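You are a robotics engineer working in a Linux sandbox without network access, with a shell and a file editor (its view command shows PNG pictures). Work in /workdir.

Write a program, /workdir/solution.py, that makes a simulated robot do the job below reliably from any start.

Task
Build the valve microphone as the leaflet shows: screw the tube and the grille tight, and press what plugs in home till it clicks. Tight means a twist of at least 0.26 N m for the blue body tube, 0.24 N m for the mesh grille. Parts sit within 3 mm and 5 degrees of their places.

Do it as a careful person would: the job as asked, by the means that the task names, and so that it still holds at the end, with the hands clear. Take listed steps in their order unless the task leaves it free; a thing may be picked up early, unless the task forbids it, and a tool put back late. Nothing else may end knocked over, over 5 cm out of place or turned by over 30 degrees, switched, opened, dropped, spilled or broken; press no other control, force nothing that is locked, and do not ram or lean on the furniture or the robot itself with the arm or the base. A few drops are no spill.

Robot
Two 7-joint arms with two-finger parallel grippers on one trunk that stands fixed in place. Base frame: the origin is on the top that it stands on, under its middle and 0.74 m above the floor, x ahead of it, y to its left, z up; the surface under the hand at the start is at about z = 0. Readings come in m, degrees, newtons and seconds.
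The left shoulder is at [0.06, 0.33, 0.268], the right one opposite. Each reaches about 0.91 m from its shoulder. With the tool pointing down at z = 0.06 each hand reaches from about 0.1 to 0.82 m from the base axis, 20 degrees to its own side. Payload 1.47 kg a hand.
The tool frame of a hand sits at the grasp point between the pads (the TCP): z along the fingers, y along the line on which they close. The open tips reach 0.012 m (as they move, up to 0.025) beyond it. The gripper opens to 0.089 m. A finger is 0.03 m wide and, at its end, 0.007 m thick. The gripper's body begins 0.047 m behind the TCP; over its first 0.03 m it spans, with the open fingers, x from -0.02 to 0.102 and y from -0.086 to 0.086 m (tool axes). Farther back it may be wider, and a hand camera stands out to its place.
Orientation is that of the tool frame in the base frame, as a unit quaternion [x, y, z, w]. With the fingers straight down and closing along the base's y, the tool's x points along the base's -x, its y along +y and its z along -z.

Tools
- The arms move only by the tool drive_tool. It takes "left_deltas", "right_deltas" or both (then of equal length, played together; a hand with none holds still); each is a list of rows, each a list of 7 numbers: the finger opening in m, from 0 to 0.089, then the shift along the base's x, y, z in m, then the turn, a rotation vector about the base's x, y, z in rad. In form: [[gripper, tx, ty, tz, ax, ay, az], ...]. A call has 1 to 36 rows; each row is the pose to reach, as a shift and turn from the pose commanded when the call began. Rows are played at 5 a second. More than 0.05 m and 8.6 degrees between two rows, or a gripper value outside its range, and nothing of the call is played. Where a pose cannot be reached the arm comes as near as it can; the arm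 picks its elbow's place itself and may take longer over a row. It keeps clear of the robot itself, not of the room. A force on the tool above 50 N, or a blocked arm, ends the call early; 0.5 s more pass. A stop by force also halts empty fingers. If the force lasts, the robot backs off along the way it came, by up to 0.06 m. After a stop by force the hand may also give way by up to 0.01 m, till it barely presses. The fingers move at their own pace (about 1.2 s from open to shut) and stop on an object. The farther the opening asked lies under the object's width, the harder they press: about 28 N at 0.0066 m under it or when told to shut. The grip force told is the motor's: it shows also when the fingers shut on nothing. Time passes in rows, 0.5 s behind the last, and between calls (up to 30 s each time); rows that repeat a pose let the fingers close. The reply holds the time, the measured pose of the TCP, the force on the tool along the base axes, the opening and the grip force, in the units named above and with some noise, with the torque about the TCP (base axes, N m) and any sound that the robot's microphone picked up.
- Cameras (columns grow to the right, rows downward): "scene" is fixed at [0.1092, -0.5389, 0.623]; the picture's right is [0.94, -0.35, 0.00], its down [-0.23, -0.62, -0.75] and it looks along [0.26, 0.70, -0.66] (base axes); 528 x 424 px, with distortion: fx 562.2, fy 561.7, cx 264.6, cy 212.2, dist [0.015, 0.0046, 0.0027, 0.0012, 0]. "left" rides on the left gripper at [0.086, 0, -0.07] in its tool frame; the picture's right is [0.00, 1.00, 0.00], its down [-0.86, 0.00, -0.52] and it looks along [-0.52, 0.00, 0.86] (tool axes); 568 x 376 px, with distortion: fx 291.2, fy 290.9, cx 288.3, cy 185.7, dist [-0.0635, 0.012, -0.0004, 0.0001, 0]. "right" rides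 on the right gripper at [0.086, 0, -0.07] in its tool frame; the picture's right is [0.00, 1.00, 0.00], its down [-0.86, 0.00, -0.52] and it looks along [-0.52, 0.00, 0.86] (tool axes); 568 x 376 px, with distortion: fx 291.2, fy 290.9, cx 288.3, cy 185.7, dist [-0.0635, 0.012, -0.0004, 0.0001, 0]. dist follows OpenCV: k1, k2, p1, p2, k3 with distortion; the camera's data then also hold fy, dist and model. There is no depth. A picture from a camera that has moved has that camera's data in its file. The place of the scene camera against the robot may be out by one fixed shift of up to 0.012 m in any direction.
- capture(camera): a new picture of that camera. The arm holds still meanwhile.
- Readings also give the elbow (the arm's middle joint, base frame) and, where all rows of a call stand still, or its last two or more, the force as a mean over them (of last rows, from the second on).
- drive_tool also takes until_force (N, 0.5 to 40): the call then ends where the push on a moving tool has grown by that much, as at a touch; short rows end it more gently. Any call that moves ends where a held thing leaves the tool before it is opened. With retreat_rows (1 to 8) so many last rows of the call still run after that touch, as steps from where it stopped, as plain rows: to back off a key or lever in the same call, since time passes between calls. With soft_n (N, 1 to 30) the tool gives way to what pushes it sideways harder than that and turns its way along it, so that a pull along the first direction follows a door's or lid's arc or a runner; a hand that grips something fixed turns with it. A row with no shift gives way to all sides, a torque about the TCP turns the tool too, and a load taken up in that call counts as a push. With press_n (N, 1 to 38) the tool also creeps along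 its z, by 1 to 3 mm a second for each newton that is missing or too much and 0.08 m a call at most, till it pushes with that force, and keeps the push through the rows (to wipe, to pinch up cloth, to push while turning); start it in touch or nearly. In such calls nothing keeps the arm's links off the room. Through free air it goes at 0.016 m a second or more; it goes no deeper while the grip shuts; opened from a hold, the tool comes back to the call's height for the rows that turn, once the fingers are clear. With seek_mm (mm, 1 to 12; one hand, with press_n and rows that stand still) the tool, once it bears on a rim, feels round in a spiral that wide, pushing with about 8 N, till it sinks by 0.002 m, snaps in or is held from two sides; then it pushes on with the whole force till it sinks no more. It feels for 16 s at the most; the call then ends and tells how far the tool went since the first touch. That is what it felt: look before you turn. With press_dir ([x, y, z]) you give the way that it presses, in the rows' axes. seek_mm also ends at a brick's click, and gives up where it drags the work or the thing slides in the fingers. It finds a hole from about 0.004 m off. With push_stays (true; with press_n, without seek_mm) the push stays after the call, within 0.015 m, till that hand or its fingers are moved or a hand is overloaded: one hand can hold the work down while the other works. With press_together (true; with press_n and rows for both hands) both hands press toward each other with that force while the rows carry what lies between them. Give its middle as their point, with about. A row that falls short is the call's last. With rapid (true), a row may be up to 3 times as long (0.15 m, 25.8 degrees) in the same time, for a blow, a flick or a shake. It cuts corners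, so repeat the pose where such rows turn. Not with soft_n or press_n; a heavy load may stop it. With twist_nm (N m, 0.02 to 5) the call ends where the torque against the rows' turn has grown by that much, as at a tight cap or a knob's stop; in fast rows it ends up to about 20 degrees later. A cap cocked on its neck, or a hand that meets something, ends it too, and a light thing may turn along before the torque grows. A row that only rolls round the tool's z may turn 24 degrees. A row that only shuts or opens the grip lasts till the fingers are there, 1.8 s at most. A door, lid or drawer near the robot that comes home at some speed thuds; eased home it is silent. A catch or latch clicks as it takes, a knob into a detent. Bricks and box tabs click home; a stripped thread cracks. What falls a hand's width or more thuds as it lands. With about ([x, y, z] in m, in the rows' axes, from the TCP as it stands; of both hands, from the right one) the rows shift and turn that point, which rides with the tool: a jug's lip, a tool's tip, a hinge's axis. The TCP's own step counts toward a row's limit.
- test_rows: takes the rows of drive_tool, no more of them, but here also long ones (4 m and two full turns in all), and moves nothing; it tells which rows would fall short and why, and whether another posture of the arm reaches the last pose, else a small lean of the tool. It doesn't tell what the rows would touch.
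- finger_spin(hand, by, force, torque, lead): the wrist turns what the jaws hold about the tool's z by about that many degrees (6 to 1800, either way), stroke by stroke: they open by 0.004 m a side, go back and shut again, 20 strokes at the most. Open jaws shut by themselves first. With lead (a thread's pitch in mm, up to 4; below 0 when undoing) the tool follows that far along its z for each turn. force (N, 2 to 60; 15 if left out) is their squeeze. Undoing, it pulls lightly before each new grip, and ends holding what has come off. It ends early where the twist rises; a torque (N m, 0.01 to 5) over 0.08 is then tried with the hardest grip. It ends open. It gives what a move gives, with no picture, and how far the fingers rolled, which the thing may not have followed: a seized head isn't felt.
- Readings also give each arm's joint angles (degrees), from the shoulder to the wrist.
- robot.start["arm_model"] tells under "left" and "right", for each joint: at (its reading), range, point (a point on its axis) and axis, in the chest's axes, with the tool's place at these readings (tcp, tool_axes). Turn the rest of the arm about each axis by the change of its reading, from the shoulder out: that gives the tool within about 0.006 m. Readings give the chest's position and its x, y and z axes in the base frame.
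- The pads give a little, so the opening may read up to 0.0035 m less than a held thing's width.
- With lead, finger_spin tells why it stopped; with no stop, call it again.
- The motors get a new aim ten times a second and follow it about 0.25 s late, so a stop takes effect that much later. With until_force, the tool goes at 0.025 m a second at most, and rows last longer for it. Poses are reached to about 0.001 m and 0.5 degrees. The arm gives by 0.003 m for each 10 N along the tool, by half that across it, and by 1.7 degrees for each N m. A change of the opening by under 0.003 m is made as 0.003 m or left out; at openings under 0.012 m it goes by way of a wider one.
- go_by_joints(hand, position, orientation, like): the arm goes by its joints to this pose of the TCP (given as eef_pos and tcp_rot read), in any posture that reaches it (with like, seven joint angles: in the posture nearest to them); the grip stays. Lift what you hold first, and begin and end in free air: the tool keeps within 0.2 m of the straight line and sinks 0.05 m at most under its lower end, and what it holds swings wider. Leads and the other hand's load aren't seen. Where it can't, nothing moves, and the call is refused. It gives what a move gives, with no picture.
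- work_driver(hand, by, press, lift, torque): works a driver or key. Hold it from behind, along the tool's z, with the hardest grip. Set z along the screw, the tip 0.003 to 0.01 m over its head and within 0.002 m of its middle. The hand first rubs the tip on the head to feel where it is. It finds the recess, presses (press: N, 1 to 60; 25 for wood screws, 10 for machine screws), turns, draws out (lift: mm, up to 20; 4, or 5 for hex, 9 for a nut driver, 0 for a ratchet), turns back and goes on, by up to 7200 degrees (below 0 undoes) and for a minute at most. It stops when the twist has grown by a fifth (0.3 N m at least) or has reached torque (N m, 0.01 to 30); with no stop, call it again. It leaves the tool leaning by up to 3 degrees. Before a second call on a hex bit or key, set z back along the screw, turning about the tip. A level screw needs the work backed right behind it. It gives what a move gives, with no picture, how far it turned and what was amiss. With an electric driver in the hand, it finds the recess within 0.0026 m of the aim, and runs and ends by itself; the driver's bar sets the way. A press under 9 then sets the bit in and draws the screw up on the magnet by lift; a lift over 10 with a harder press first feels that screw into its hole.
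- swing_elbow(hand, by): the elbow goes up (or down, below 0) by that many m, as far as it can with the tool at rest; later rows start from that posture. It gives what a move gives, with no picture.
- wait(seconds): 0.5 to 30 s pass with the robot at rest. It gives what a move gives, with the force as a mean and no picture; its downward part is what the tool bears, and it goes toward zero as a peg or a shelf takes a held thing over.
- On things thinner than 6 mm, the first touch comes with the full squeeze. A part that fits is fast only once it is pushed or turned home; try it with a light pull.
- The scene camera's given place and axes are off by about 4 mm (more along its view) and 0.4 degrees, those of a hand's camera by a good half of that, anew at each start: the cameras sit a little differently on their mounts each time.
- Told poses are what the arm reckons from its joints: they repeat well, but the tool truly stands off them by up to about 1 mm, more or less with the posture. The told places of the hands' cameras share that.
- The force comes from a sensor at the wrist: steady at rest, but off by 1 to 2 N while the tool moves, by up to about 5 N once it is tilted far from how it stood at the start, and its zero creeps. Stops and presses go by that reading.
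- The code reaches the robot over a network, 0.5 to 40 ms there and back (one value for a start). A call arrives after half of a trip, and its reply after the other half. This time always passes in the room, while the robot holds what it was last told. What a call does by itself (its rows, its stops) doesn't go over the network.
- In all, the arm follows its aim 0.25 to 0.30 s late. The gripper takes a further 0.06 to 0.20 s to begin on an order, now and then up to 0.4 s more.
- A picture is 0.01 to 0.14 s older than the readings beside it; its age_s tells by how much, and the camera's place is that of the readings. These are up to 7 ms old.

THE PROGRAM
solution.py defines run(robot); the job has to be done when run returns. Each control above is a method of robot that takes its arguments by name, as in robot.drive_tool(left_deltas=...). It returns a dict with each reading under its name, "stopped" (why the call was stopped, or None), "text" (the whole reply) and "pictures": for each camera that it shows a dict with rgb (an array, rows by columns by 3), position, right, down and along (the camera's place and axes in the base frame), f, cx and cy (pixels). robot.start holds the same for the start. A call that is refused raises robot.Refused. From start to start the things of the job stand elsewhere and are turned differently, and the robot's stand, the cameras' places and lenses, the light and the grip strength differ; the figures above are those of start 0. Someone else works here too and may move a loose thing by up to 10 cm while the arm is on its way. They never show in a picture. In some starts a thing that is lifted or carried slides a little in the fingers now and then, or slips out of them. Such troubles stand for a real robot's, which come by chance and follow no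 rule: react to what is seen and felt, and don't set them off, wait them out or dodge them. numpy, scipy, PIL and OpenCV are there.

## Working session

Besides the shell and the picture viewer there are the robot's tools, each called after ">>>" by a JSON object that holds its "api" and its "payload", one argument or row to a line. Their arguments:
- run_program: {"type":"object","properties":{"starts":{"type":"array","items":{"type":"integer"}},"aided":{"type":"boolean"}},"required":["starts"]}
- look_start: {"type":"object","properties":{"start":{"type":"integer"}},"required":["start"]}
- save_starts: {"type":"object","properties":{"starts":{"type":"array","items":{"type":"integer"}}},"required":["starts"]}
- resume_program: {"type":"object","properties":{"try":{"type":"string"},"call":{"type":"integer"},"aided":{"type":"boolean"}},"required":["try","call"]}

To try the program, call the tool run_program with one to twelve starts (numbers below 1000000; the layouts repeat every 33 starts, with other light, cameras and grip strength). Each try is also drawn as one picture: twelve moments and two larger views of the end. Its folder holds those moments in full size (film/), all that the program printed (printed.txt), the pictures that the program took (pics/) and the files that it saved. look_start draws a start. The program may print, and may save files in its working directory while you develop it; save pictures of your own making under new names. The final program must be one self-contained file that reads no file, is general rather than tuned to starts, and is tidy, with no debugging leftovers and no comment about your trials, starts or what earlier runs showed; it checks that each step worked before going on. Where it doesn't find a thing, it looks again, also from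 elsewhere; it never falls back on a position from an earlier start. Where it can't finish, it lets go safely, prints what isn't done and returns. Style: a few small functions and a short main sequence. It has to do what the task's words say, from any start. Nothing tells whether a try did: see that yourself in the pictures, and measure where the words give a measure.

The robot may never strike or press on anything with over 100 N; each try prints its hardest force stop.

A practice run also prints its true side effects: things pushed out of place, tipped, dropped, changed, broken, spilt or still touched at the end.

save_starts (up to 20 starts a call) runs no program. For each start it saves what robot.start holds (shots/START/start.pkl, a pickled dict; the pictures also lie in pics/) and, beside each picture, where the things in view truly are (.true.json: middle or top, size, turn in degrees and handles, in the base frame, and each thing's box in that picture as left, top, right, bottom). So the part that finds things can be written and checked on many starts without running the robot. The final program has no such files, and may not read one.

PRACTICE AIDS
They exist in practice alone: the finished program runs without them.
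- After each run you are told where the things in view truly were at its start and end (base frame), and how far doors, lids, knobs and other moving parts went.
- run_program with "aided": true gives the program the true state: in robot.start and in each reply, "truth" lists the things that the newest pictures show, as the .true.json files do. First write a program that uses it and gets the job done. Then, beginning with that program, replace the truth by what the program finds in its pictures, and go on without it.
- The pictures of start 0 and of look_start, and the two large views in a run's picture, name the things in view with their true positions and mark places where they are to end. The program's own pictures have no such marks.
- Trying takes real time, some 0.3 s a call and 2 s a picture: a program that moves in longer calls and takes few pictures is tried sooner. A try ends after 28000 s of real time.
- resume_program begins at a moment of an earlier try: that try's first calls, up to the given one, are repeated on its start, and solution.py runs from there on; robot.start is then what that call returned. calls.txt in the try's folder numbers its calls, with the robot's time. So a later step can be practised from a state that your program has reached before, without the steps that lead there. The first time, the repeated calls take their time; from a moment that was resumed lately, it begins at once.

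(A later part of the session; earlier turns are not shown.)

```bash
cd /workdir; ls runs | tail -8; for d in runs/040_*; do echo == $d; grep -n "drag\|looked for\|TROUBLE" $d/log.txt | cut -c1-200 | head -30; done
```

```text
038_start33
038_start34
038_start36
038_start38
039_start29
040_start13
040_start19
040_start29
== runs/040_start13
83:looked for circuit board 0.70 c=[333.3 146.6  13.5] tilt=85.6 TRUE [333. 146.  13.] tilt=86 yaw=8.0
84:drag circuit board [-0.01  0.04  0.  ] 0.15 right c=[333.3 146.6  13.5] tilt=85.6 TRUE [333. 146.  13.] tilt=86 yaw=8.0
120:dragged circuit board c=[323.4 188.1  13.5] tilt=85.6 TRUE [332. 150.  13.] tilt=86 yaw=7.0
125:looked for circuit board 0.75 c=[331.6 149.5  13.4] tilt=86.5 TRUE [332. 150.  13.] tilt=86 yaw=7.0
141:looked for capacitor 0.81 c=[293.5 109.2  14.9] tilt=91.6 TRUE [293. 109.  14.] tilt=90 yaw=47.0
142:drag capacitor [ 0.01 -0.04  0.  ] 0.14 right c=[293.5 109.2  14.9] tilt=91.6 TRUE [293. 109.  14.] tilt=90 yaw=47.0
178:dragged capacitor c=[299.6  62.2  14.9] tilt=91.6 TRUE [291. 106.  14.] tilt=90 yaw=-131.0
186:looked for capacitor 0.79 c=[290.1 104.6  14.1] tilt=89.0 TRUE [291. 106.  14.] tilt=90 yaw=-131.0
193:looked for brass ring 0.76 c=[ 249.2 -177.3   12.1] tilt=19.1 TRUE [ 250. -176.   12.] tilt=18 yaw=-69.0
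194:drag brass ring [-0.04  0.02  0.  ] 1.60 left c=[ 249.2 -177.3   12.1] tilt=19.1 TRUE [ 250. -176.   12.] tilt=18 yaw=-69.0
229:dragged brass ring c=[ 206.3 -156.8   12.1] tilt=19.1 TRUE [ 237. -172.   11.] tilt=16 yaw=-73.0
237:looked for brass ring 0.74 c=[ 237.8 -170.9   10.6] tilt=15.8 TRUE [ 237. -172.   11.] tilt=16 yaw=-73.0
252:looked for capsule 0.61 c=[ 299.7 -478.5    6.2] tilt=90.4 TRUE [ 300. -479.    6.] tilt=90 yaw=75.0
253:drag capsule [-0.02 -0.04  0.  ] 0.54 right c=[ 299.7 -478.5    6.2] tilt=90.4 TRUE [ 300. -479.    6.] tilt=90 yaw=75.0
275:dragged capsule c=[ 276.  -516.7    6.2] tilt=90.4 TRUE [ 278. -516.    6.] tilt=90 yaw=74.0
280:looked for capsule 0.63 c=[ 277.  -515.8    6.3] tilt=90.6 TRUE [ 278. -516.    6.] tilt=90 yaw=74.0
289:looked for tube 0.61 c=[ 324.2 -105.3   26. ] tilt=90.1 TRUE [ 324. -105.   26.] tilt=90 yaw=-17.0
290:drag tube [0.03 0.03 0.  ] 0.26 left c=[ 324.2 -105.3   26. ] tilt=90.1 TRUE [ 324. -105.   26.] tilt=90 yaw=-17.0
325:dragged tube c=[359.  -75.9  26. ] tilt=90.1 TRUE [ 329. -100.   25.] tilt=90 yaw=-17.0
330:looked for tube 0.55 c=[ 330.1 -100.6   27. ] tilt=92.5 TRUE [ 329. -100.   25.] tilt=90 yaw=-17.0
345:looked for post 0.54 c=[ 373.6 -298.6   71.5] tilt=0.4 TRUE [ 374. -298.   72.] tilt=0 yaw=-91.0
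455:looked for post 0.84 c=[420.8 -11.5   4.3] tilt=90.2 TRUE [421. -12.   4.] tilt=90 yaw=-180.0
== runs/040_start19
80:looked for circuit board 0.76 c=[367.8 515.3  13. ] tilt=86.2 TRUE [369. 515.  13.] tilt=86 yaw=81.0
81:drag circuit board [0.03 0.03 0.  ] 0.16 left c=[367.8 515.3  13. ] tilt=86.2 TRUE [369. 515.  13.] tilt=86 yaw=81.0
104:dragged circuit board c=[400.7 543.7  13. ] tilt=86.2 TRUE [396. 539.  13.] tilt=86 yaw=74.0
112:looked for circuit board 0.73 c=[397.1 539.1  12.5] tilt=85.4 TRUE [396. 539.  13.] tilt=86 yaw=74.0
119:looked for capacitor 0.75 c=[197.3 370.5   5.3] tilt=90.2 TRUE [198. 371.   6.] tilt=90 yaw=-91.0
120:drag capacitor [-0.04  0.    0.  ] 2.37 left c=[197.3 370.5   5.3] tilt=90.2 TRUE [198. 371.   6.] tilt=90 yaw=-91.0
142:dragged capacitor c=[153.7 371.4   5.3] tilt=90.2 TRUE [199. 371.   5.] tilt=90 yaw=-1.0
150:looked for capacitor 0.71 c=[199.2 371.5   5.9] tilt=92.2 TRUE [199. 371.   5.] tilt=90 yaw=-1.0
161:looked for brass ring 0.70 c=[231.8  81.6   9. ] tilt=13.0 TRUE [233.  80.  10.] tilt=14 yaw=-154.0
162:drag brass ring [-0.03  0.03  0.  ] 1.30 right c=[231.8  81.6   9. ] tilt=13.0 TRUE [233.  80.  10.] tilt=14 yaw=-154.0
199:dragged brass ring c=[196.4 107.9   9. ] tilt=13.0 TRUE [232.  81.  10.] tilt=14 yaw=-157.0
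204:looked for brass ring 0.82 c=[233.   80.8   9.4] tilt=13.4 TRUE [232.  81.  10.] tilt=14 yaw=-157.0
213:looked for capsule 0.63 c=[ 320.8 -162.8   15.3] tilt=89.9 TRUE [ 320. -163.   15.] tilt=90 yaw=-161.0
214:drag capsule [-0.03 -0.03  0.  ] 0.04 left c=[ 320.8 -162.8   15.3] tilt=89.9 TRUE [ 320. -163.   15.] tilt=90 yaw=-161.0
250:dragged capsule c=[ 284.5 -186.3   15.3] tilt=89.9 TRUE [ 320. -164.   15.] tilt=90 yaw=-161.0
260:looked for capsule 0.63 c=[ 319.  -163.9   15.4] tilt=87.3 TRUE [ 320. -164.   15.] tilt=90 yaw=-161.0
269:looked for tube 0.64 c=[338.3  62.9  34.7] tilt=88.8 TRUE [338.  63.  34.] tilt=89 yaw=-17.0
270:drag tube [0.03 0.03 0.  ] 0.09 right c=[338.3  62.9  34.7] tilt=88.8 TRUE [338.  63.  34.] tilt=89 yaw=-17.0
306:dragged tube c=[371.3  89.7  34.7] tilt=88.8 TRUE [352.  61.  34.] tilt=89 yaw=-18.0
314:looked for tube 0.59 c=[353.9  61.2  34.9] tilt=87.9 TRUE [352.  61.  34.] tilt=89 yaw=-18.0
322:looked for post 0.51 c=[370.5 -48.2  71.5] tilt=0.0 TRUE [370. -47.  72.] tilt=0 yaw=-90.0
433:looked for post 0.88 c=[ 232.1 -239.6    4.2] tilt=89.9 TRUE [ 232. -239.    4.] tilt=90 yaw=-90.0
457:looked for post 0.79 c=[ 186.7 -199.9    4.2] tilt=90.0 TRUE [ 187. -201.    4.] tilt=90 yaw=-90.0
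== runs/040_start29
85:looked for circuit board 0.72 c=[378.9 278.7   3.8] tilt=86.4 TRUE [379. 278.   4.] tilt=86 yaw=-135.0
86:drag circuit board [-0.01  0.04  0.  ] 0.53 left c=[378.9 278.7   3.8] tilt=86.4 TRUE [379. 278.   4.] tilt=86 yaw=-135.0
111:dragged circuit board c=[370.3 322.3   3.8] tilt=86.4 TRUE [369. 312.   4.] tilt=86 yaw=-137.0
119:looked for circuit board 0.82 c=[369.1 312.5   4.2] tilt=86.4 TRUE [369. 312.   4.] tilt=86 yaw=-137.0
128:looked for capacitor 0.71 c=[333.6  21.5  11.5] tilt=108.6 TRUE [334.  21.  12.] tilt=109 yaw=-64.0
129:drag capacitor [-0.03 -0.03  0.  ] 0.17 right c=[333.6  21.5  11.5] tilt=108.6 TRUE [334.  21.  12.] tilt=109 yaw=-64.0
164:dragged capacitor c=[290.5 -18.8  11.5] tilt=108.6 TRUE [333.  21.  12.] tilt=109 yaw=-78.0
172:looked for capacitor 0.78 c=[333.2  20.7  11.4] tilt=108.8 TRUE [333.  21.  12.] tilt=109 yaw=-78.0
179:looked for brass ring 0.79 c=[ 271.  -221.1    9.6] tilt=13.8 TRUE [ 272. -221.   10.] tilt=14 yaw=17.0
180:drag brass ring [0.01 0.04 0.  ] 1.42 left c=[ 271.  -221.1    9.6] tilt=13.8 TRUE [ 272. -221.   10.] tilt=14 yaw=17.0
215:dragged brass ring c=[ 275.9 -171.7    9.6] tilt=13.8 TRUE [ 280. -188.    4.] tilt=0 yaw=19.0
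223:looked for brass ring 0.84 c=[ 279.7 -186.9    3.3] tilt=0.4 TRUE [ 280. -188.    4.] tilt=0 yaw=19.0
238:looked for capsule 0.66 c=[ 280.  -462.6   15. ] tilt=88.9 TRUE [ 280. -463.   15.] tilt=90 yaw=160.0
239:drag capsule [-0.02 -0.04  0.  ] 1.74 right c=[ 280.  -462.6   15. ] tilt=88.9 TRUE [ 280. -463.   15.] tilt=90 yaw=160.0
266:dragged capsule c=[ 253.7 -496.    15. ] tilt=88.9 TRUE [ 280. -468.   15.] tilt=90 yaw=155.0
274:looked for capsule 0.66 c=[ 279.5 -467.2   14.9] tilt=88.9 TRUE [ 280. -468.   15.] tilt=90 yaw=155.0
285:looked for tube 0.54 c=[369.  -75.6  25.9] tilt=89.8 TRUE [369. -76.  26.] tilt=90 yaw=-159.0
286:drag tube [ 0.01 -0.04  0.  ] 0.30 right c=[369.  -75.6  25.9] tilt=89.8 TRUE [369. -76.  26.] tilt=90 yaw=-159.0
310:dragged tube c=[ 374.3 -121.4   25.9] tilt=89.8 TRUE [ 374. -103.   25.] tilt=90 yaw=-163.0
319:looked for tube 0.65 c=[ 379.5 -117.5   26.3] tilt=91.4 TRUE [ 374. -103.   25.] tilt=90 yaw=-163.0
327:looked for post 0.58 c=[ 319.3 -347.3   71.2] tilt=0.2 TRUE [ 320. -347.   72.] tilt=0 yaw=-90.0
434:looked for post 0.73 c=[249.4 291.    4.3] tilt=90.4 TRUE [249. 291.   4.] tilt=90 yaw=-135.0
450:TROUBLE the post slipped from the fingers
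532:looked for post 0.72 c=[252.  288.3   3.9] tilt=90.0 TRUE [252. 288.   4.] tilt=90 yaw=-134.0
```

```bash
cd /workdir; wc -l src/*.py; cat src/70_taking.py
```

```text
    14 src/00_head.py
   182 src/10_geometry.py
    31 src/15_paints.py
    60 src/20_parts.py
   242 src/30_vision.py
   222 src/40_finding.py
   259 src/50_robot.py
   155 src/55_grips.py
   247 src/60_bench.py
   329 src/70_taking.py
   246 src/80_fitting.py
    77 src/90_main.py
  2064 total


# ---------------------------------------------------------------- taking parts

BETWEEN_ARMS = (1.2, 1.2, 1.2, 0.3, 0.3, 0.3)


def note(*words):
    pass


def checkpoint(label):
    pass


def take_stock(bench):
    """Surveys the table and finds everything that rests on it."""
    views = []
    for hand in bench.hands[::-1]:
        seen = bench.survey(hand)
        if hand.mount is EYE:
            hand.calibrate(seen)
        views += seen
    bench.surveys += 1
    for name in FLAT:
        bench.places[name], merit = search(name, views, bench.places)
        note("found", name, merit, bench.places[name])
    if merit < STILL:
        raise Trouble("the base doesn't show")
    bench.places["base"] = turn_base(bench.places["base"], views, bench.built())
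    bench.clutter.update(views, bench.shapes())
    for name in SHAPES:
        if name in SEATS and name not in bench.fitted and name not in [hand.load for hand in bench.hands]:
            hints = [bench.places["base"] @ seat_of(name) @ shift(z=0.002)] if name == bench.next_part() else []
            bench.places[name], merit = search(name, views, bench.poses(), TABLE, hints, partial(bench.suspicion, name))
            note("found", name, merit, bench.places[name])
    bench.clutter.update([], bench.shapes())


def is_round(name):
    return name not in FLAT_GRIPS


def fitting_costs(bench, hand, name):
    """For each kind of grasp, how hard it would be for this hand to bring the part to its place, at worst by a new hold."""
    grasps = list({(g.kind, *np.round(g.pose[:2, 1], 3)): g for g in top_grasps(name)[::-1]}.values())
    poses = shift(z=FALLS.get(name, PRESSED)) @ bench.places["base"] @ seat_of(name) @ np.array([g.pose for g in grasps])
    openings = np.array([np.clip(g.opening, g.width - 0.004, g.width + 0.007) for g in grasps])
    cost = bench.effort(hand, poses, openings, (0, 0.02, 0.06), [name], way=UP)
    return {g.kind: min(RISKY, *(c for c, h in zip(cost, grasps) if h.kind == g.kind)) for g in grasps}


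def as_grasped(name, T):
    """A resting part's pose, turned within its symmetry to how its grasps count it."""
    if "ring" in name and way_of(T) == 2:
        return T @ shift(z=0.0065) @ turn("x", 180)
    return frame(T[:3, 3], T[:3, 2], UP) if name in SIDE_GRIPS and way_of(T) == 1 else T


def choose_grasp(bench, name, hands, fitting):
    """The cheapest way to take a resting part: the hand and the grasp."""
    T = as_grasped(name, bench.places[name])
    way = way_of(T) * (name in SIDE_GRIPS)
    grasps = (top_grasps, side_grasps, foot_grasps)[way](name) + loose_grasps(name)
    poses, openings = T @ np.array([g.pose for g in grasps]), np.array([g.opening for g in grasps])
    cost = np.array([g.cost for g in grasps]) + 2 * (1 + poses[:, 2, 2]) + NEVER * (poses[:, 2, 2] > 0.05 - 0.4 * (way_of(T) > 0))
    easiest = {hand: min(g.cost + fitting[hand][g.kind] for g in top_grasps(name)) for hand in bench.hands}
    choices = []
    for hand in hands:
        turning = 0.3 * norm(steps_to(hand.pose[None], poses)[:, 3:], axis=1) * (len(hands) == 1)
        onward = [min(easiest.values()) + sum(2 + 2 * (width == g.width) for part, width in bench.tried if part == name) if g.kind == "loose"
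                  else easiest[hand.other] if way else min(fitting[hand][g.kind], easiest[hand.other] + (5 if name == "post" else NEVER))
                  for g in grasps]
        best, least = cheapest(cost + turning + onward, lambda k: bench.effort(hand, poses[k], openings[k], (0, 0.015, 0.04, 0.08), [name]))
        if best is not None:
            choices.append((least + norm(T[:3, 3] - hand.arm.points[0]), hand, grasps[best]))
    if not choices:
        bench.missed.append((name, T))
        raise Trouble(f"no hand reaches the {name}")
    note("choices", name, *[(c[1].side, round(c[0], 2), round(c[2].cost, 2), c[2].kind, round(c[2].width / MM)) for c in choices])
    return min(choices, key=lambda choice: choice[0])[1:]


def fetch(bench, name):
    """Gives the hand that holds the part as it is needed for fitting, and the part's seat."""
    for _ in range(3):
        fitting = {hand: fitting_costs(bench, hand, name) for hand in bench.hands}
        note("fitting", *[(h.side, round(float(min(f.values())), 1)) for h, f in fitting.items()])
        hand = next((hand for hand in bench.hands if hand.load), None) or pick(bench, name, fitting)
        if not hand.loose:
            awkward = hand.held[2, 2] > -0.6 if name in SIDE_GRIPS else name == "post" and choose_seat(bench, hand) is None
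            if awkward and min(fitting[hand.other].values()) < RISKY:
                hand = hand_over(bench, hand, fitting[hand.other])
            seat = choose_seat(bench, hand)
            if seat is not None:
                return hand, seat
        put_down(bench, hand, fitting)
    raise Trouble(f"no hand can bring the {name} to its place")


def put_down(bench, hand, fitting=None):
    """Sets what the hand holds down in the open, where it is easy to take again for fitting, and lets go of it."""
    name = hand.load
    low = min([hand.pose[2, 3] - 0.03] + [skin(s, 0.005)[:, 2].min() for s in hand.carried()])
    middle = middle_of(hand.carried() or hand.shapes()[:2])
    spots = np.array([shift(x, y, 0.01 - low) @ turn("z", yaw) @ shift(*-middle[:2]) @ hand.pose
                      for x, y, yaw in product(np.arange(0.2, 0.46, 0.02), np.arange(-0.46, 0.5, 0.02), range(0, 360, 45))])
    ground = apply(spots @ inv(hand.pose), middle[None])[:, 0] * [1, 1, 0] + 0.005 * UP
    things = [s for s in bench.shapes() if s.half[:2].min() < 0.09]
    rims = Solid([bar("wood", 210, width, 0, 9, (209, width - 1), axes=bench.places[n]) for n, width in zip(BOARDS, (210, 250))])
    room = np.minimum(np.minimum(Solid(things).distance(ground), bench.clutter.distance(ground)), rims.distance(ground) + 0.02)
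    retakes = retaking(name, hand.pose @ hand.held) if fitting else []

    def efforts(k):
        again = [bench.effort(h, spots[k] @ inv(hand.pose) @ pose, g.opening, (0, 0.04)) + (fitting[h][g.kind] if g.kind in fitting[h]
                 else min(fitting[h.other].values())) for h in bench.hands for g, pose in retakes]
        return bench.effort(hand, spots[k], hand.opening, (0.01, 0.05), way=UP) + np.min(again or [0], axis=0).clip(max=2 * RISKY)

    bench.park(hand.other)
    best, _ = cheapest(3 * crowding(room[:, None], 0.08) + 3 * np.abs(ground[:, 1]), efforts)
    note("put down", name, _, spots[best][:3, 3], room[best])
    if best is not None:
        bench.travel(hand, spots[best], 0.05, UP)
    hand.move(shift(z=-hand.pose[2, 3]) @ hand.pose, 0.003, until_force=3)
    place = hand.pose @ hand.held
    hand.release(0.005)
    if name:
        bench.places[name] = place
    bench.rise(hand)


def retaking(name, T):
    """A few of the best grasps for a part that comes to rest at this pose, each with its pose of the tool."""
    T = as_grasped(name, T)
    grasps = (top_grasps, side_grasps, foot_grasps)[way_of(T) * (name in SIDE_GRIPS)](name)
    sound = sorted((g for g in grasps if abs((T @ g.pose)[2, 1]) < 0.2 and (T @ g.pose)[2, 2] < -0.6), key=lambda g: -g.cost)
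    distinct = {tuple(np.round((T @ g.pose)[:2, 0] * 0.8)): g for g in sound}
    return [(g, T @ g.pose) for g in sorted(distinct.values(), key=lambda g: g.cost)[:4]]


def search_near(bench, name, views, reach):
    middle = apply(bench.places[name], middle_of(SHAPES[name])[None])[:, :2]
    return search(name, views, bench.poses(), middle + [[-reach], [reach]], (), partial(bench.suspicion, name))


def look_for(bench, hand, name, approach):
    """Finds a part near where it was, from above and aside of the way that the hand will come. Gives the view."""
    sights = apply(bench.places[name], RANDOM.choice(surface(name)[0], 24)) + 0.003 * UP
    bench.park(hand.other)
    bench.vantage(hand, sights, lambda ways: 4 * np.abs(ways @ approach - 0.8), (0.21, 0.25), (50, 65, 80), bench.shapes([name]))
    view = hand.look()
    T, merit = search_near(bench, name, [view], 0.12)
    note("looked for", name, merit, T)
    if merit < (SURE if has_moved(name, bench.places[name], T) else STILL):
        bench.missed.append((name, bench.places[name]))
        raise Trouble(f"the {name} is not where it was")
    bench.places[name] = T
    return view


def approach(bench, hand, name, grasp, back):
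    """Brings the hand to so far behind a grasp, with the fingers set for it. Gives the part's pose as the grasp counts it."""
    T = as_grasped(name, bench.places[name])
    hand.set_grip(min(hand.grip, grasp.opening))
    bench.travel(hand, T @ grasp.pose, back)
    hand.set_grip(grasp.opening)
    return T


def close_in(bench, name, fitting):
    """Brings a hand close over a part, looking at it on the way. Gives the hand and the grasp, or None if the part was moved."""
    hand, grasp = choose_grasp(bench, name, bench.hands, fitting)
    views = [look_for(bench, hand, name, (as_grasped(name, bench.places[name]) @ grasp.pose @ CAMERA)[:3, 2])]
    for hands, back in ((bench.hands, 0.08), (None, 0.03)):
        hand, grasp = choose_grasp(bench, name, hands or [hand], fitting)
        bench.park(hand.other)
        approach(bench, hand, name, grasp, back)
        if Solid(bench.shapes([name])).hides(apply(bench.places[name], studs(name)), (hand.pose @ CAMERA)[:3, 3]).mean() > 0.7:
            continue
        views.append(hand.look())
        T, merit = settle(name, bench.places[name], views[-1:], bench.poses())
        moved = has_moved(name, bench.places[name], T)
        if merit < (SURE if moved else STILL) or moved and not hands:
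            note("moved", name, merit, T)
            hand.glide(hand.pose @ shift(z=back - 0.09))
            return None
        if moved:
            views, bench.places[name] = views[-1:], T
        bench.places[name], both = search_near(bench, name, views, 0.05) if hands else settle(name, bench.places[name], views, bench.poses())
        note("seen", name, merit, both, len(views), bench.places[name], T)
    return hand, grasp


def way_out(bench, name):
    """The shift by which a resting part gets farthest from the things beside it without running into one."""
    points = apply(bench.places[name], studs(name))
    beside = Solid([s for s in bench.shapes([name]) if top_of(s) > points[:, 2].min() + 0.004])
    ways = np.array([(turn("z", bearing) @ [0.045, 0, 0, 0])[:3] for bearing in range(0, 360, 20)])
    path = points + np.linspace(0, 1, 6)[:, None, None] * ways[:, None, None]
    room = np.minimum(beside.distance(path), bench.clutter.distance(path.reshape(-1, 3)).reshape(path.shape[:3])).clip(max=0.07)
    least = room.min(2)
    return ways[np.argmax(room[:, -1].mean(1) + least[:, -1] + 10 * (least - least[:, :1].clip(max=0.005)).min(1).clip(max=0))]


def drag_out(bench, name):
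    """Draws a part that the fingers don't get round into the open, with their shut tips on its top."""
    look_for(bench, min(bench.hands, key=lambda hand: norm(bench.places[name][:3, 3] - hand.arm.points[0])), name, -UP)
    points, way = apply(bench.places[name], studs(name)), way_out(bench, name)
    crests = points[[(p[2] > points[norm((points - p)[:, :2], axis=1) < 0.008, 2] - 0.001).all() for p in points]]
    off = norm((crests - points.mean(0))[:, :2], axis=1)
    tips = [grasp(0, 0, lean / 30, roll, side * lean, 0, -15 * np.sign(side * lean)) for roll, side, lean in
            product(range(0, 360, 30), (-1, 1), (0, 15, 30, 45))]
    near = np.argsort(off)[:24]
    poses = np.array([shift(*crests[k]) @ tip.pose for k in near for tip in tips])
    cost = np.array([60 * off[k] + tip.cost for k in near for tip in tips])
    choices = [(*cheapest(cost, lambda k: sum(bench.effort(hand, shift(*moved) @ poses[k], SHUT, (0.002, 0.02, 0.05), [name], way=UP)
                                              for moved in (0 * way, way))), hand) for hand in bench.hands]
    best, _, hand = min(choices, key=lambda choice: choice[1])
    note("drag", name, way, _, hand.side, bench.places[name])
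    if best is not None:
        bench.park(hand.other)
        hand.set_grip(SHUT)
        bench.travel(hand, poses[best], 0.03, UP)
        hand.tare()
        hand.move(shift(z=-0.004) @ poses[best], 0.002, until_force=3)
        start = hand.pose
        for _ in range(15):
            hand.slide(4, *way[:2] / 15 * (norm((hand.force - hand.rest)[:2]) < 9))
        bench.places[name] = shift(*(hand.pose - start)[:2, 3]) @ bench.places[name]
        bench.rise(hand)


def pick(bench, name, fitting):
    """Takes a part from where it rests, and gives the hand that holds it."""
    if bench.misses(name, bench.places[name]) >= 2 and np.ptp(apply(bench.places[name], studs(name))[:, 2]) < 0.03 + 0.03 * (name in THREADED):
        drag_out(bench, name)
    choice = close_in(bench, name, fitting) or close_in(bench, name, fitting)
    if not choice:
        raise Trouble(f"the {name} is not where it was")
    hand, grasp = choice
    T = approach(bench, hand, name, grasp, 0.02)
    bench.missed.append((name, T))
    bench.tried += [(name, grasp.width)] * (grasp.kind == "loose")
    hand.take(name, T, grasp)
    bench.taken.add(name)
    del bench.places[name], bench.missed[-1]
    hand.move(shift(z=0.03) @ hand.pose if way_of(T) == 0 else hand.pose @ shift(z=-0.03), 0.005, until_force=15)
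    bench.rise(hand)
    feel_load(hand, [hand.look()])
    return hand


def feel_load(hand, views, others=()):
    """Finds how the part sits between the fingers."""
    pivot, doubt = hand.slack()
    T, found = refit(placed(SHAPES[hand.load], hand.held), hand.pose, views, doubt, hand.shapes()[:8] + list(others), pivot)
    note("in hand", hand.load, found, T @ hand.held, hand.pose @ hand.held, colour_match(hand.load, 0, (T @ hand.held)[None], views)[0])
    if found > 0.25:
        hand.held = inv(hand.pose) @ T @ hand.held
    if hand.load == "rubber ring" and colour_match(hand.load, 0, (hand.pose @ hand.held)[None], views)[0] < 0.15:
        hand.load = None
        raise Trouble("the rubber ring is not on the fingers")


def hand_over(bench, giver, fitting):
    """Passes a part to the other hand, which takes it by its top end, and gives that hand."""
    taker, name = giver.other, giver.load
    if is_round(name):
        giver.held = frame(giver.held[:3, 3], giver.held[:3, 2], UP if abs(giver.held[2, 2]) < 0.8 else EYE[0, :3])
    elif inv(giver.held)[2, 3] > 0.06:  # the post is alike at both ends, so the free one serves as its top
        giver.held = giver.held @ shift(z=0.125) @ turn("x", 180)
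    part, grasps = giver.held, top_grasps(name)
    solid = Solid(gripper(giver.opening) + gripper(giver.loosened(0.01)))

    def closeness(grasp):
        points, margin = cloud(round(grasp.opening / MM))
        room = solid.distance(apply(part @ grasp.pose, points))
        return crowding(room[None] + 0.001, margin)[0] + 1 - (part @ grasp.pose)[2, 0]

    grasp = grasps[cheapest(np.array([g.cost + fitting[g.kind] - 1 for g in grasps]), lambda k: [closeness(grasps[i]) for i in k])[0]]
    between = part @ grasp.pose
    pair = frame(between[:3, 3], UP - between[:3, 2], UP + between[:3, 2] + 0.01 * between[:3, 0])
    spots = np.array([shift(x, y, z) @ turn("z", bearing) @ frame([0, 0, 0], [0, -giver.sign, 0], -UP) @ turn("z", lean) @ inv(pair)
                      for x, y, z, bearing, lean in product((0.26, 0.32, 0.38), np.arange(-0.16, 0.25, 0.08), (0.09, 0.13, 0.17, 0.22),
                                                            (-30, 0, 30), (0, -30, 30))])

    def efforts(k):
        return (bench.effort(giver, spots[k], giver.opening, (0, 0.03, 0.06), spare=0.025)
                + bench.effort(taker, spots[k] @ between, grasp.opening, (0, 0.03, 0.06, 0.1), spare=0.025)
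                + crowding(bench.room(giver, apply(spots[k] @ part, surface(name)[0][::20])), 0.04))

    best, cost = cheapest(12 * spots[:, 2, 3] + 3 * np.abs(spots[:, 1, 3]), efforts)
    note("hand over", name, closeness(grasp), grasp.kind, cost, spots[best][:3, 3])
    bench.travel(giver, spots[best])
    taker.set_grip(grasp.opening)
    own, views = giver.look(), []
    feel_load(giver, [own])
    for back in (0.08, 0.025):
        bench.travel(taker, giver.pose @ giver.held @ grasp.pose, back)
        views.append(taker.look())
    T = sight_load(giver, own, views)
    bench.travel(taker, T @ grasp.pose, 0.015)
    taker.take(name, T, grasp)
    giver.release(0.01)
    giver.glide(giver.pose @ shift(z=-0.06))
    feel_load(taker, [taker.look()])
    bench.park(giver)
    return taker


def sight_load(holder, own, views):
    """Where the other arm has to expect the held part, from the holder's view and from the other arm's."""
    shapes, tips = placed(SHAPES[holder.load], holder.held), fingers(holder.opening)
    pivot, doubt = holder.slack()

    def part(x):
        return about(pivot, x[:6])

    def tool(x):
        return nudge(holder.pose, x[6:])

    near = placed(tips, holder.pose)
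    targets = [(own, shapes, lambda x: inv(own.pose) @ holder.pose @ part(x), own.fingers)]
    for v in views:
        targets.append((v, shapes, lambda x, v=v: inv(v.pose) @ tool(x) @ part(x), v.fingers + near))
        targets.append((v, tips[:2], lambda x, v=v: inv(v.pose) @ tool(x), v.fingers + near[2:] + placed(shapes, holder.pose)))
    x, found = align(targets, spans(doubt, BETWEEN_ARMS))
    note("sight load", found, x[:3] / MM, np.degrees(x[3:6]), x[6:9] / MM)
    return tool(x) @ part(x) @ holder.held
```

```bash
cd /workdir; cat src/80_fitting.py src/90_main.py
```

```text
# ---------------------------------------------------------------- fitting parts

# Where each part's lower end comes to sit on the base, and the height at which it meets what takes it, in mm.
SEATS = {
    "transformer": (-11.3, -7.6, 77.5, 84), "capacitor": (-9.85, 9.1, 77.5, 84), "valve": (12.65, 0, 77.5, 84),
    "circuit board": (0, 0, 77.6, 84), "rubber ring": (0, 0, 62, 77.6), "tube": (0, 0, 68, 77.6),
    "brass ring": (0, 0, 148, 164), "capsule": (0, 0, 166, 173.6), "grille": (0, 0, 154, 164),
    "post": (56.6, 0, 14.4, 35.3), "pop screen": (56.6, 0, 124.4, 139.4),
}
FALLS = {"rubber ring": 0.072}  # it is let go over the valve, which the fingers inside it can't pass
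PRESSED = -0.003  # a hand that presses comes so much lower than what it holds


def seat_of(name):
    return shift(*np.array(SEATS[name][:3]) * MM)


def choose_seat(bench, hand):
    """The held part's place on the base, rolled so that the hand has most room there, or None if it has too little."""
    name = hand.load
    seats = np.array([seat_of(name) @ turn("z", roll) for roll in (ROUND if is_round(name) else (0, 180))])
    poses = tool_at(bench, hand, seats, FALLS.get(name, PRESSED))
    cost = bench.effort(hand, poses, hand.loosened(0.0035), (0, 0.01, 0.03, 0.06), way=UP, spare=0.004)
    note("seat", name, np.sort(cost)[:3])
    return seats[cost.argmin()] if cost.min() < NEVER else None


def tool_at(bench, hand, seat, height):
    """The tool's pose that holds the part so high over its seat."""
    return shift(z=height) @ bench.places["base"] @ seat @ inv(hand.held)


def height_over(bench, hand, seat):
    return (hand.pose @ hand.held - bench.places["base"] @ seat)[2, 3]


def depth_of(name):
    """How far a part goes down after it meets what takes it."""
    return (SEATS[name][3] - SEATS[name][2]) * MM


def relate(bench, hand, own):
    """Corrects how the part sits in the hand and where the base stands for that hand, from its own view and the other hand's."""
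    watch, built = hand.other.look(), bench.built()
    base, _ = refit(built, bench.places["base"], [own, watch], (2, 2, 1, 0, 0, 1.5), hand.shapes()[:8] + hand.carried())
    bare = [view.beside(built, fit(built, base, [view], (1, 1, 1, 0, 0, 1), hand.shapes()[:8] + hand.carried(), (4, 2))[0], hand.shapes()[:8])
            for view in (own, watch)]
    feel_load(hand, bare, placed(built, base))
    load = placed(SHAPES[hand.load], hand.held)
    pivot, doubt = hand.slack()

    def part(x):
        return hand.pose @ about(pivot, x[:6])

    def stand(x):
        return base @ about(shift(z=0.08), x[6:12])

    targets = []
    for view, beside in zip((own, watch), bare):
        def camera(x, view=view):
            return inv(nudge(view.pose, x[12:] * (view is watch)))
        screen = view.fingers + hand.shapes()[:8] * (view is watch)
        targets += [(beside, load, lambda x, camera=camera: camera(x) @ part(x), screen + placed(built, base)),
                    (view, built, lambda x, camera=camera: camera(x) @ stand(x), screen + hand.carried())]
    x, found = align(targets, spans(doubt, (1.5, 1.5, 1, 0.2, 0.2, 1.5), BETWEEN_ARMS), (6, 3, 2, 2))
    note("relate", hand.load, found, x[:3] / MM, np.degrees(x[3:6]), (stand(x) - bench.places["base"])[:3, 3] / MM, np.degrees(x[9:12]), x[12:15] / MM, part(x) @ hand.held)
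    if found[::2].max() < 0.15 or found[1::2].max() < 0.25:
        raise Trouble(f"the {hand.load} or the base doesn't show where it should")
    hand.held, bench.places["base"] = inv(hand.pose) @ part(x) @ hand.held, stand(x)


def present(bench, hand, seat):
    """Holds the part true just over its place, with the other hand watching from the side."""
    name = hand.load
    low = FALLS.get(name, depth_of(name)) + 0.006
    tops = [top_of(s) for s in bench.built() if norm(s.pose[:2, 3] - seat[:2, 3]) < 0.03]
    high = max(max(tops) - seat[2, 3] + 0.012, low + 0.006)
    bench.park(hand.other)
    bench.travel(hand, tool_at(bench, hand, seat, low), high - low, UP)
    own, lowered = hand.look(), placed(hand.body(), shift(z=low - high))
    foot = RANDOM.choice(surface(name)[0][surface(name)[0][:, 2] < 0.018], 16)
    bench.vantage(hand.other, apply(bench.places["base"] @ seat, foot) + (low - 0.005) * UP,
                  lambda ways: 7 * (1 - np.abs(ways @ hand.pose[:3, 1])) ** 2 - ways[:, 2], (0.14, 0.18, 0.23, 0.29), (12, 25, 40, 55),
                  bench.shapes() + lowered[:12], placed(lowered, shift(z=-0.01)))
    relate(bench, hand, own)
    hand.move(tool_at(bench, hand, seat, high), 0.005)
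    hand.glide(tool_at(bench, hand, seat, low), 4)
    relate(bench, hand, hand.look())
    hand.move_exactly(tool_at(bench, hand, seat, low - 0.003))


def enter(bench, hand, seat):
    """Lowers the part into or over what takes it. Where it comes to stand on the rim, it slides round in a spiral."""
    name = hand.load
    hand.tare()
    hand.move(tool_at(bench, hand, seat, -0.002), 0.001, rest=0, until_force=3)
    hand.call("wait", seconds=0.5)
    note("entered", name, height_over(bench, hand, seat) / MM, hand.pose @ hand.held)
    inside = min(depth_of(name) - 0.0018, max(height_over(bench, hand, seat) - 0.0015, depth_of(name) - max(0.003, 0.3 * depth_of(name))))
    angles = np.sqrt(17.5 * np.arange(60))
    steps = list(np.diff(0.08 * MM * angles * np.exp(1j * angles)))
    for count in range(90):
        if hand.clicked or height_over(bench, hand, seat) < inside:
            note("sought", name, count, len(steps), height_over(bench, hand, seat) / MM, hand.pose @ hand.held)
            return hand.ease(2)
        step = steps.pop(0) if steps and hand.push() > 1.5 else 0
        hand.slide(2.8, step.real, step.imag)
    raise Trouble(f"the {name} did not go in")


def press_home(bench, hand, seat):
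    """Pushes a plug in, harder and harder, till it clicks."""
    for _ in range(60):
        if not hand.clicked and hand.push() < 32 and height_over(bench, hand, seat) > -0.005:
            hand.bear(hand.push() + 5)
    note("pressed", hand.load, hand.push(), height_over(bench, hand, seat) / MM, hand.pose @ hand.held)
    hand.ease()
    if not hand.clicked:
        raise Trouble(f"the {hand.load} did not click home")
    hand.release(0.0035)


def lay_down(bench, hand, seat):
    """Sets a part down on its shoulder or its thread."""
    for _ in range(15):
        if hand.push() < 5 and height_over(bench, hand, seat) > -0.002:
            hand.bear(hand.push() + 4)
    note("laid", hand.load, hand.push(), height_over(bench, hand, seat) / MM, hand.pose @ hand.held)
    hand.ease()
    if height_over(bench, hand, seat) > 0.004 + 0.003 * (hand.load in THREADED):
        raise Trouble(f"the {hand.load} did not go down")
    hand.release(0.004)


def let_fall(bench, hand, seat):
    """Lets the rubber ring slide off the fingers and fall round the head, where the tube will push it level."""
    name, watcher = hand.load, hand.other
    round_head = np.array([[(turn("z", bearing) @ [0.026, 0, z, 1])[:3] for z in np.arange(0, 0.022, 0.002)] for bearing in range(0, 360, 10)])
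    round_head = apply(bench.places["base"] @ seat, round_head)

    def shows(view):
        return ((view.likeness("rubber") * ~view.blind)[view.indices(round_head)].max(1) > 0.5).mean() > 0.4

    hand.move_exactly(tool_at(bench, hand, seat, FALLS[name]))
    hand.release(0.0035)
    bench.fitted[name] = seat
    if not shows(watcher.look()):
        bench.rise(hand)
        bench.park(hand)
        bench.vantage(watcher, round_head[:, 5], lambda ways: 0, (0.18, 0.23), (40, 55), bench.shapes([name]))
        if not shows(watcher.look()):
            del bench.fitted[name]
            raise Trouble(f"the {name} does not show round the head")
    note("fell", "rubber ring", bench.places["base"] @ seat)


def straddle(bench, hand, grip, opening):
    """Brings the open fingers to a grip on the base or on what it bears, which is given in the base's frame."""
    bench.park(hand.other)
    hand.set_grip(opening)
    bench.travel(hand, bench.places["base"] @ grip, 0.06)
    find_base(bench, hand)
    hand.glide(bench.places["base"] @ grip)
    hand.move_exactly(bench.places["base"] @ grip)


def find_base(bench, hand):
    T, found = refit(bench.built(), bench.places["base"], [hand.look()], (1.5, 1.5, 0.3, 0, 0, 1.5))
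    note("base", found, (T - bench.places["base"])[:3, 3] / MM, T)
    if found < 0.25:
        raise Trouble("the base or a part on it is not where it was")
    bench.places["base"] = T


def tighten(bench, name):
    """Takes a part that stands on its thread along its axis, and screws it tight."""
    grasps = [g for g in top_grasps(name) if g.cost == 0]
    poses, opening = bench.poses()[name] @ np.array([g.pose for g in grasps]), grasps[0].width + 0.014

    def cost(hand):
        wrist = hand.arm.solve(poses)[0][:, 6] ** 2
        return bench.effort(hand, poses, opening, (0, 0.06), [name]) + 0.5 * wrist + norm((hand.pose - poses[0])[:3, 3])

    hand = min(bench.hands, key=lambda hand: cost(hand).min())
    straddle(bench, hand, bench.fitted[name] @ grasps[cost(hand).argmin()].pose, opening)
    for _ in range(3):
        reply = hand.call("finger_spin", hand=hand.side, by=1100, force=25, torque=0.34, lead=1.3)
        hand.grip = hand.opening
        if reply["stopped"]:
            break
    hand.set_grip(opening)
    bench.rise(hand)
    hand.look()
    note("spun", name, bench.poses()[name]); note("base", bench.places["base"])
    if "rose to the torque" not in reply["text"]:
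        raise Trouble(f"the {name} did not get tight")


def hardship(bench, T):
    """How hard the hardest of the remaining parts would be to fit if the base stood at this pose."""
    trial, costs = copy(bench), []
    trial.places, trial.fitted = {"base": T}, dict(bench.fitted)
    while name := trial.next_part():
        costs += [min(min(fitting_costs(trial, hand, name).values()) for hand in bench.hands)]
        trial.fitted[name] = seat_of(name)
    return max(costs)


def best_slide(bench):
    """The shift of the base that makes fitting easiest, and keeps its foot clear of all else."""
    things = Solid(bench.shapes(["base", *bench.fitted]))
    slides = np.array([turn("z", bearing) @ shift(x=length) @ turn("z", -bearing) for length in (0.02, 0.038) for bearing in range(-90, 91, 30)])
    feet = apply(slides @ bench.places["base"], skin(SHAPES["base"][0], 0.005)).reshape(-1, 3)
    room = np.minimum(things.distance(feet), bench.clutter.distance(feet)).reshape(len(slides), -1)
    cost = 2 * crowding(room, 0.015) + 20 * norm(slides[:, :3, 3], axis=1)
    return slides[cheapest(cost, lambda k: [hardship(bench, slides[i] @ bench.places["base"]) for i in k])[0]]


def slide_base(bench, slide):
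    """Takes the base by its head, if a hand gets at that, and slides it over the table."""
    grasps = [g for g in top_grasps("base") if g.opening > g.width + 0.01]
    poses, opening = bench.places["base"] @ np.array([g.pose for g in grasps]), grasps[0].opening
    costs = [bench.effort(hand, poses, opening, (0, 0.06)) + bench.effort(hand, slide @ poses, opening, (0, 0.06), ["base", *bench.fitted])
             + [g.cost for g in grasps] for hand in bench.hands]
    side, best = np.unravel_index(np.argmin(costs), np.shape(costs))
    note("slide", slide[:2, 3] / MM, hardship(bench, slide @ bench.places["base"]), np.min(costs, axis=1), grasps[best].kind)
    if costs[side][best] < NEVER:
        hand = bench.hands[side]
        straddle(bench, hand, grasps[best].pose, opening)
        start = hand.pose
        hand.set_grip(grasps[best].width - 0.011)
        hand.move(slide @ start, 0.002, until_force=25)
        hand.release(0.012)
        bench.places["base"] = bench.judged = shift(*(hand.pose - start)[:2, 3]) @ bench.places["base"]
        bench.rise(hand)
        find_base(bench, hand)


def make_room(bench):
    """Slides the base a little where it is found too close to the robot for some part to be fitted with ease."""
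    if norm((bench.places["base"] - bench.judged)[:2, 3]) > 0.015 and not any(hand.load for hand in bench.hands):
        if len(bench.hands[0].mishaps) < 3 and len(bench.fitted) < 4 and hardship(bench, bench.places["base"]) > 4:
            slide_base(bench, best_slide(bench))
        bench.judged = bench.places["base"]


# ---------------------------------------------------------------- the job

ATTEMPTS = 10


def draw_back(bench, keep):
    """Takes both hands clear after something went amiss. A part stays in the hand only if it is to be kept."""
    for hand in sorted(bench.hands, key=lambda hand: bool(hand.load)):
        if not hand.load and hand.other.load and norm((hand.pose - hand.other.pose)[:3, 3]) < 0.1:
            hand.release(0.006)
            hand.move(hand.pose @ shift(z=-0.06), 0.005, until_force=8)
        elif not hand.load and hand.pose[2, 3] < 0.06:
            hand.release(0.004)
        bench.rise(hand)
    for hand in bench.hands:
        if hand.load and not keep or not hand.load and hand.opening > hand.grip + 0.004:
            put_down(bench, hand)


def fit_part(bench, name):
    if name in bench.fitted:
        return
    make_room(bench)
    hand, seat = fetch(bench, name)
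    checkpoint("held")
    present(bench, hand, seat)
    checkpoint("presented")
    if name in FALLS:
        let_fall(bench, hand, seat)
    else:
        enter(bench, hand, seat)
        (lay_down if name in THREADED or "ring" in name else press_home)(bench, hand, seat)
    bench.fitted[name] = seat
    bench.rise(hand)
    hand.other.look()
    note("DONE", name, bench.poses()[name])
    bench.park(hand.other)


def stand_clear(bench, _):
    """Leaves both hands empty and away from the work."""
    draw_back(bench, keep=False)
    for hand in bench.hands:
        bench.park(hand)


def persist(bench, step, name):
    """Takes a step; after each mishap it draws back, surveys the table anew and tries again. Tells whether the step got done."""
    for attempt in range(ATTEMPTS):
        try:
            if attempt:
                draw_back(bench, keep=attempt % 3 > 0)
            if attempt or not bench.places:
                take_stock(bench)
            step(bench, name)
        except Trouble as trouble:
            print(f"{name}: {trouble}")
            for hand in bench.hands:
                hand.mishaps.append(hand.aim)
            note("TROUBLE", trouble)
        else:
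            for hand in bench.hands:
                hand.mishaps.clear()
            return True
    return False


def run(robot):
    bench = Bench(robot)
    steps = [(step, name) for name in SEATS for step in ([fit_part, tighten] if name in THREADED else [fit_part])]
    while steps and persist(bench, *steps[0]):
        steps.pop(0)
    persist(bench, stand_clear, "hands")
    if steps:
        print("not done:", ", ".join(f"{'tightening' if step is tighten else 'fitting'} the {name}" for step, name in steps))
```

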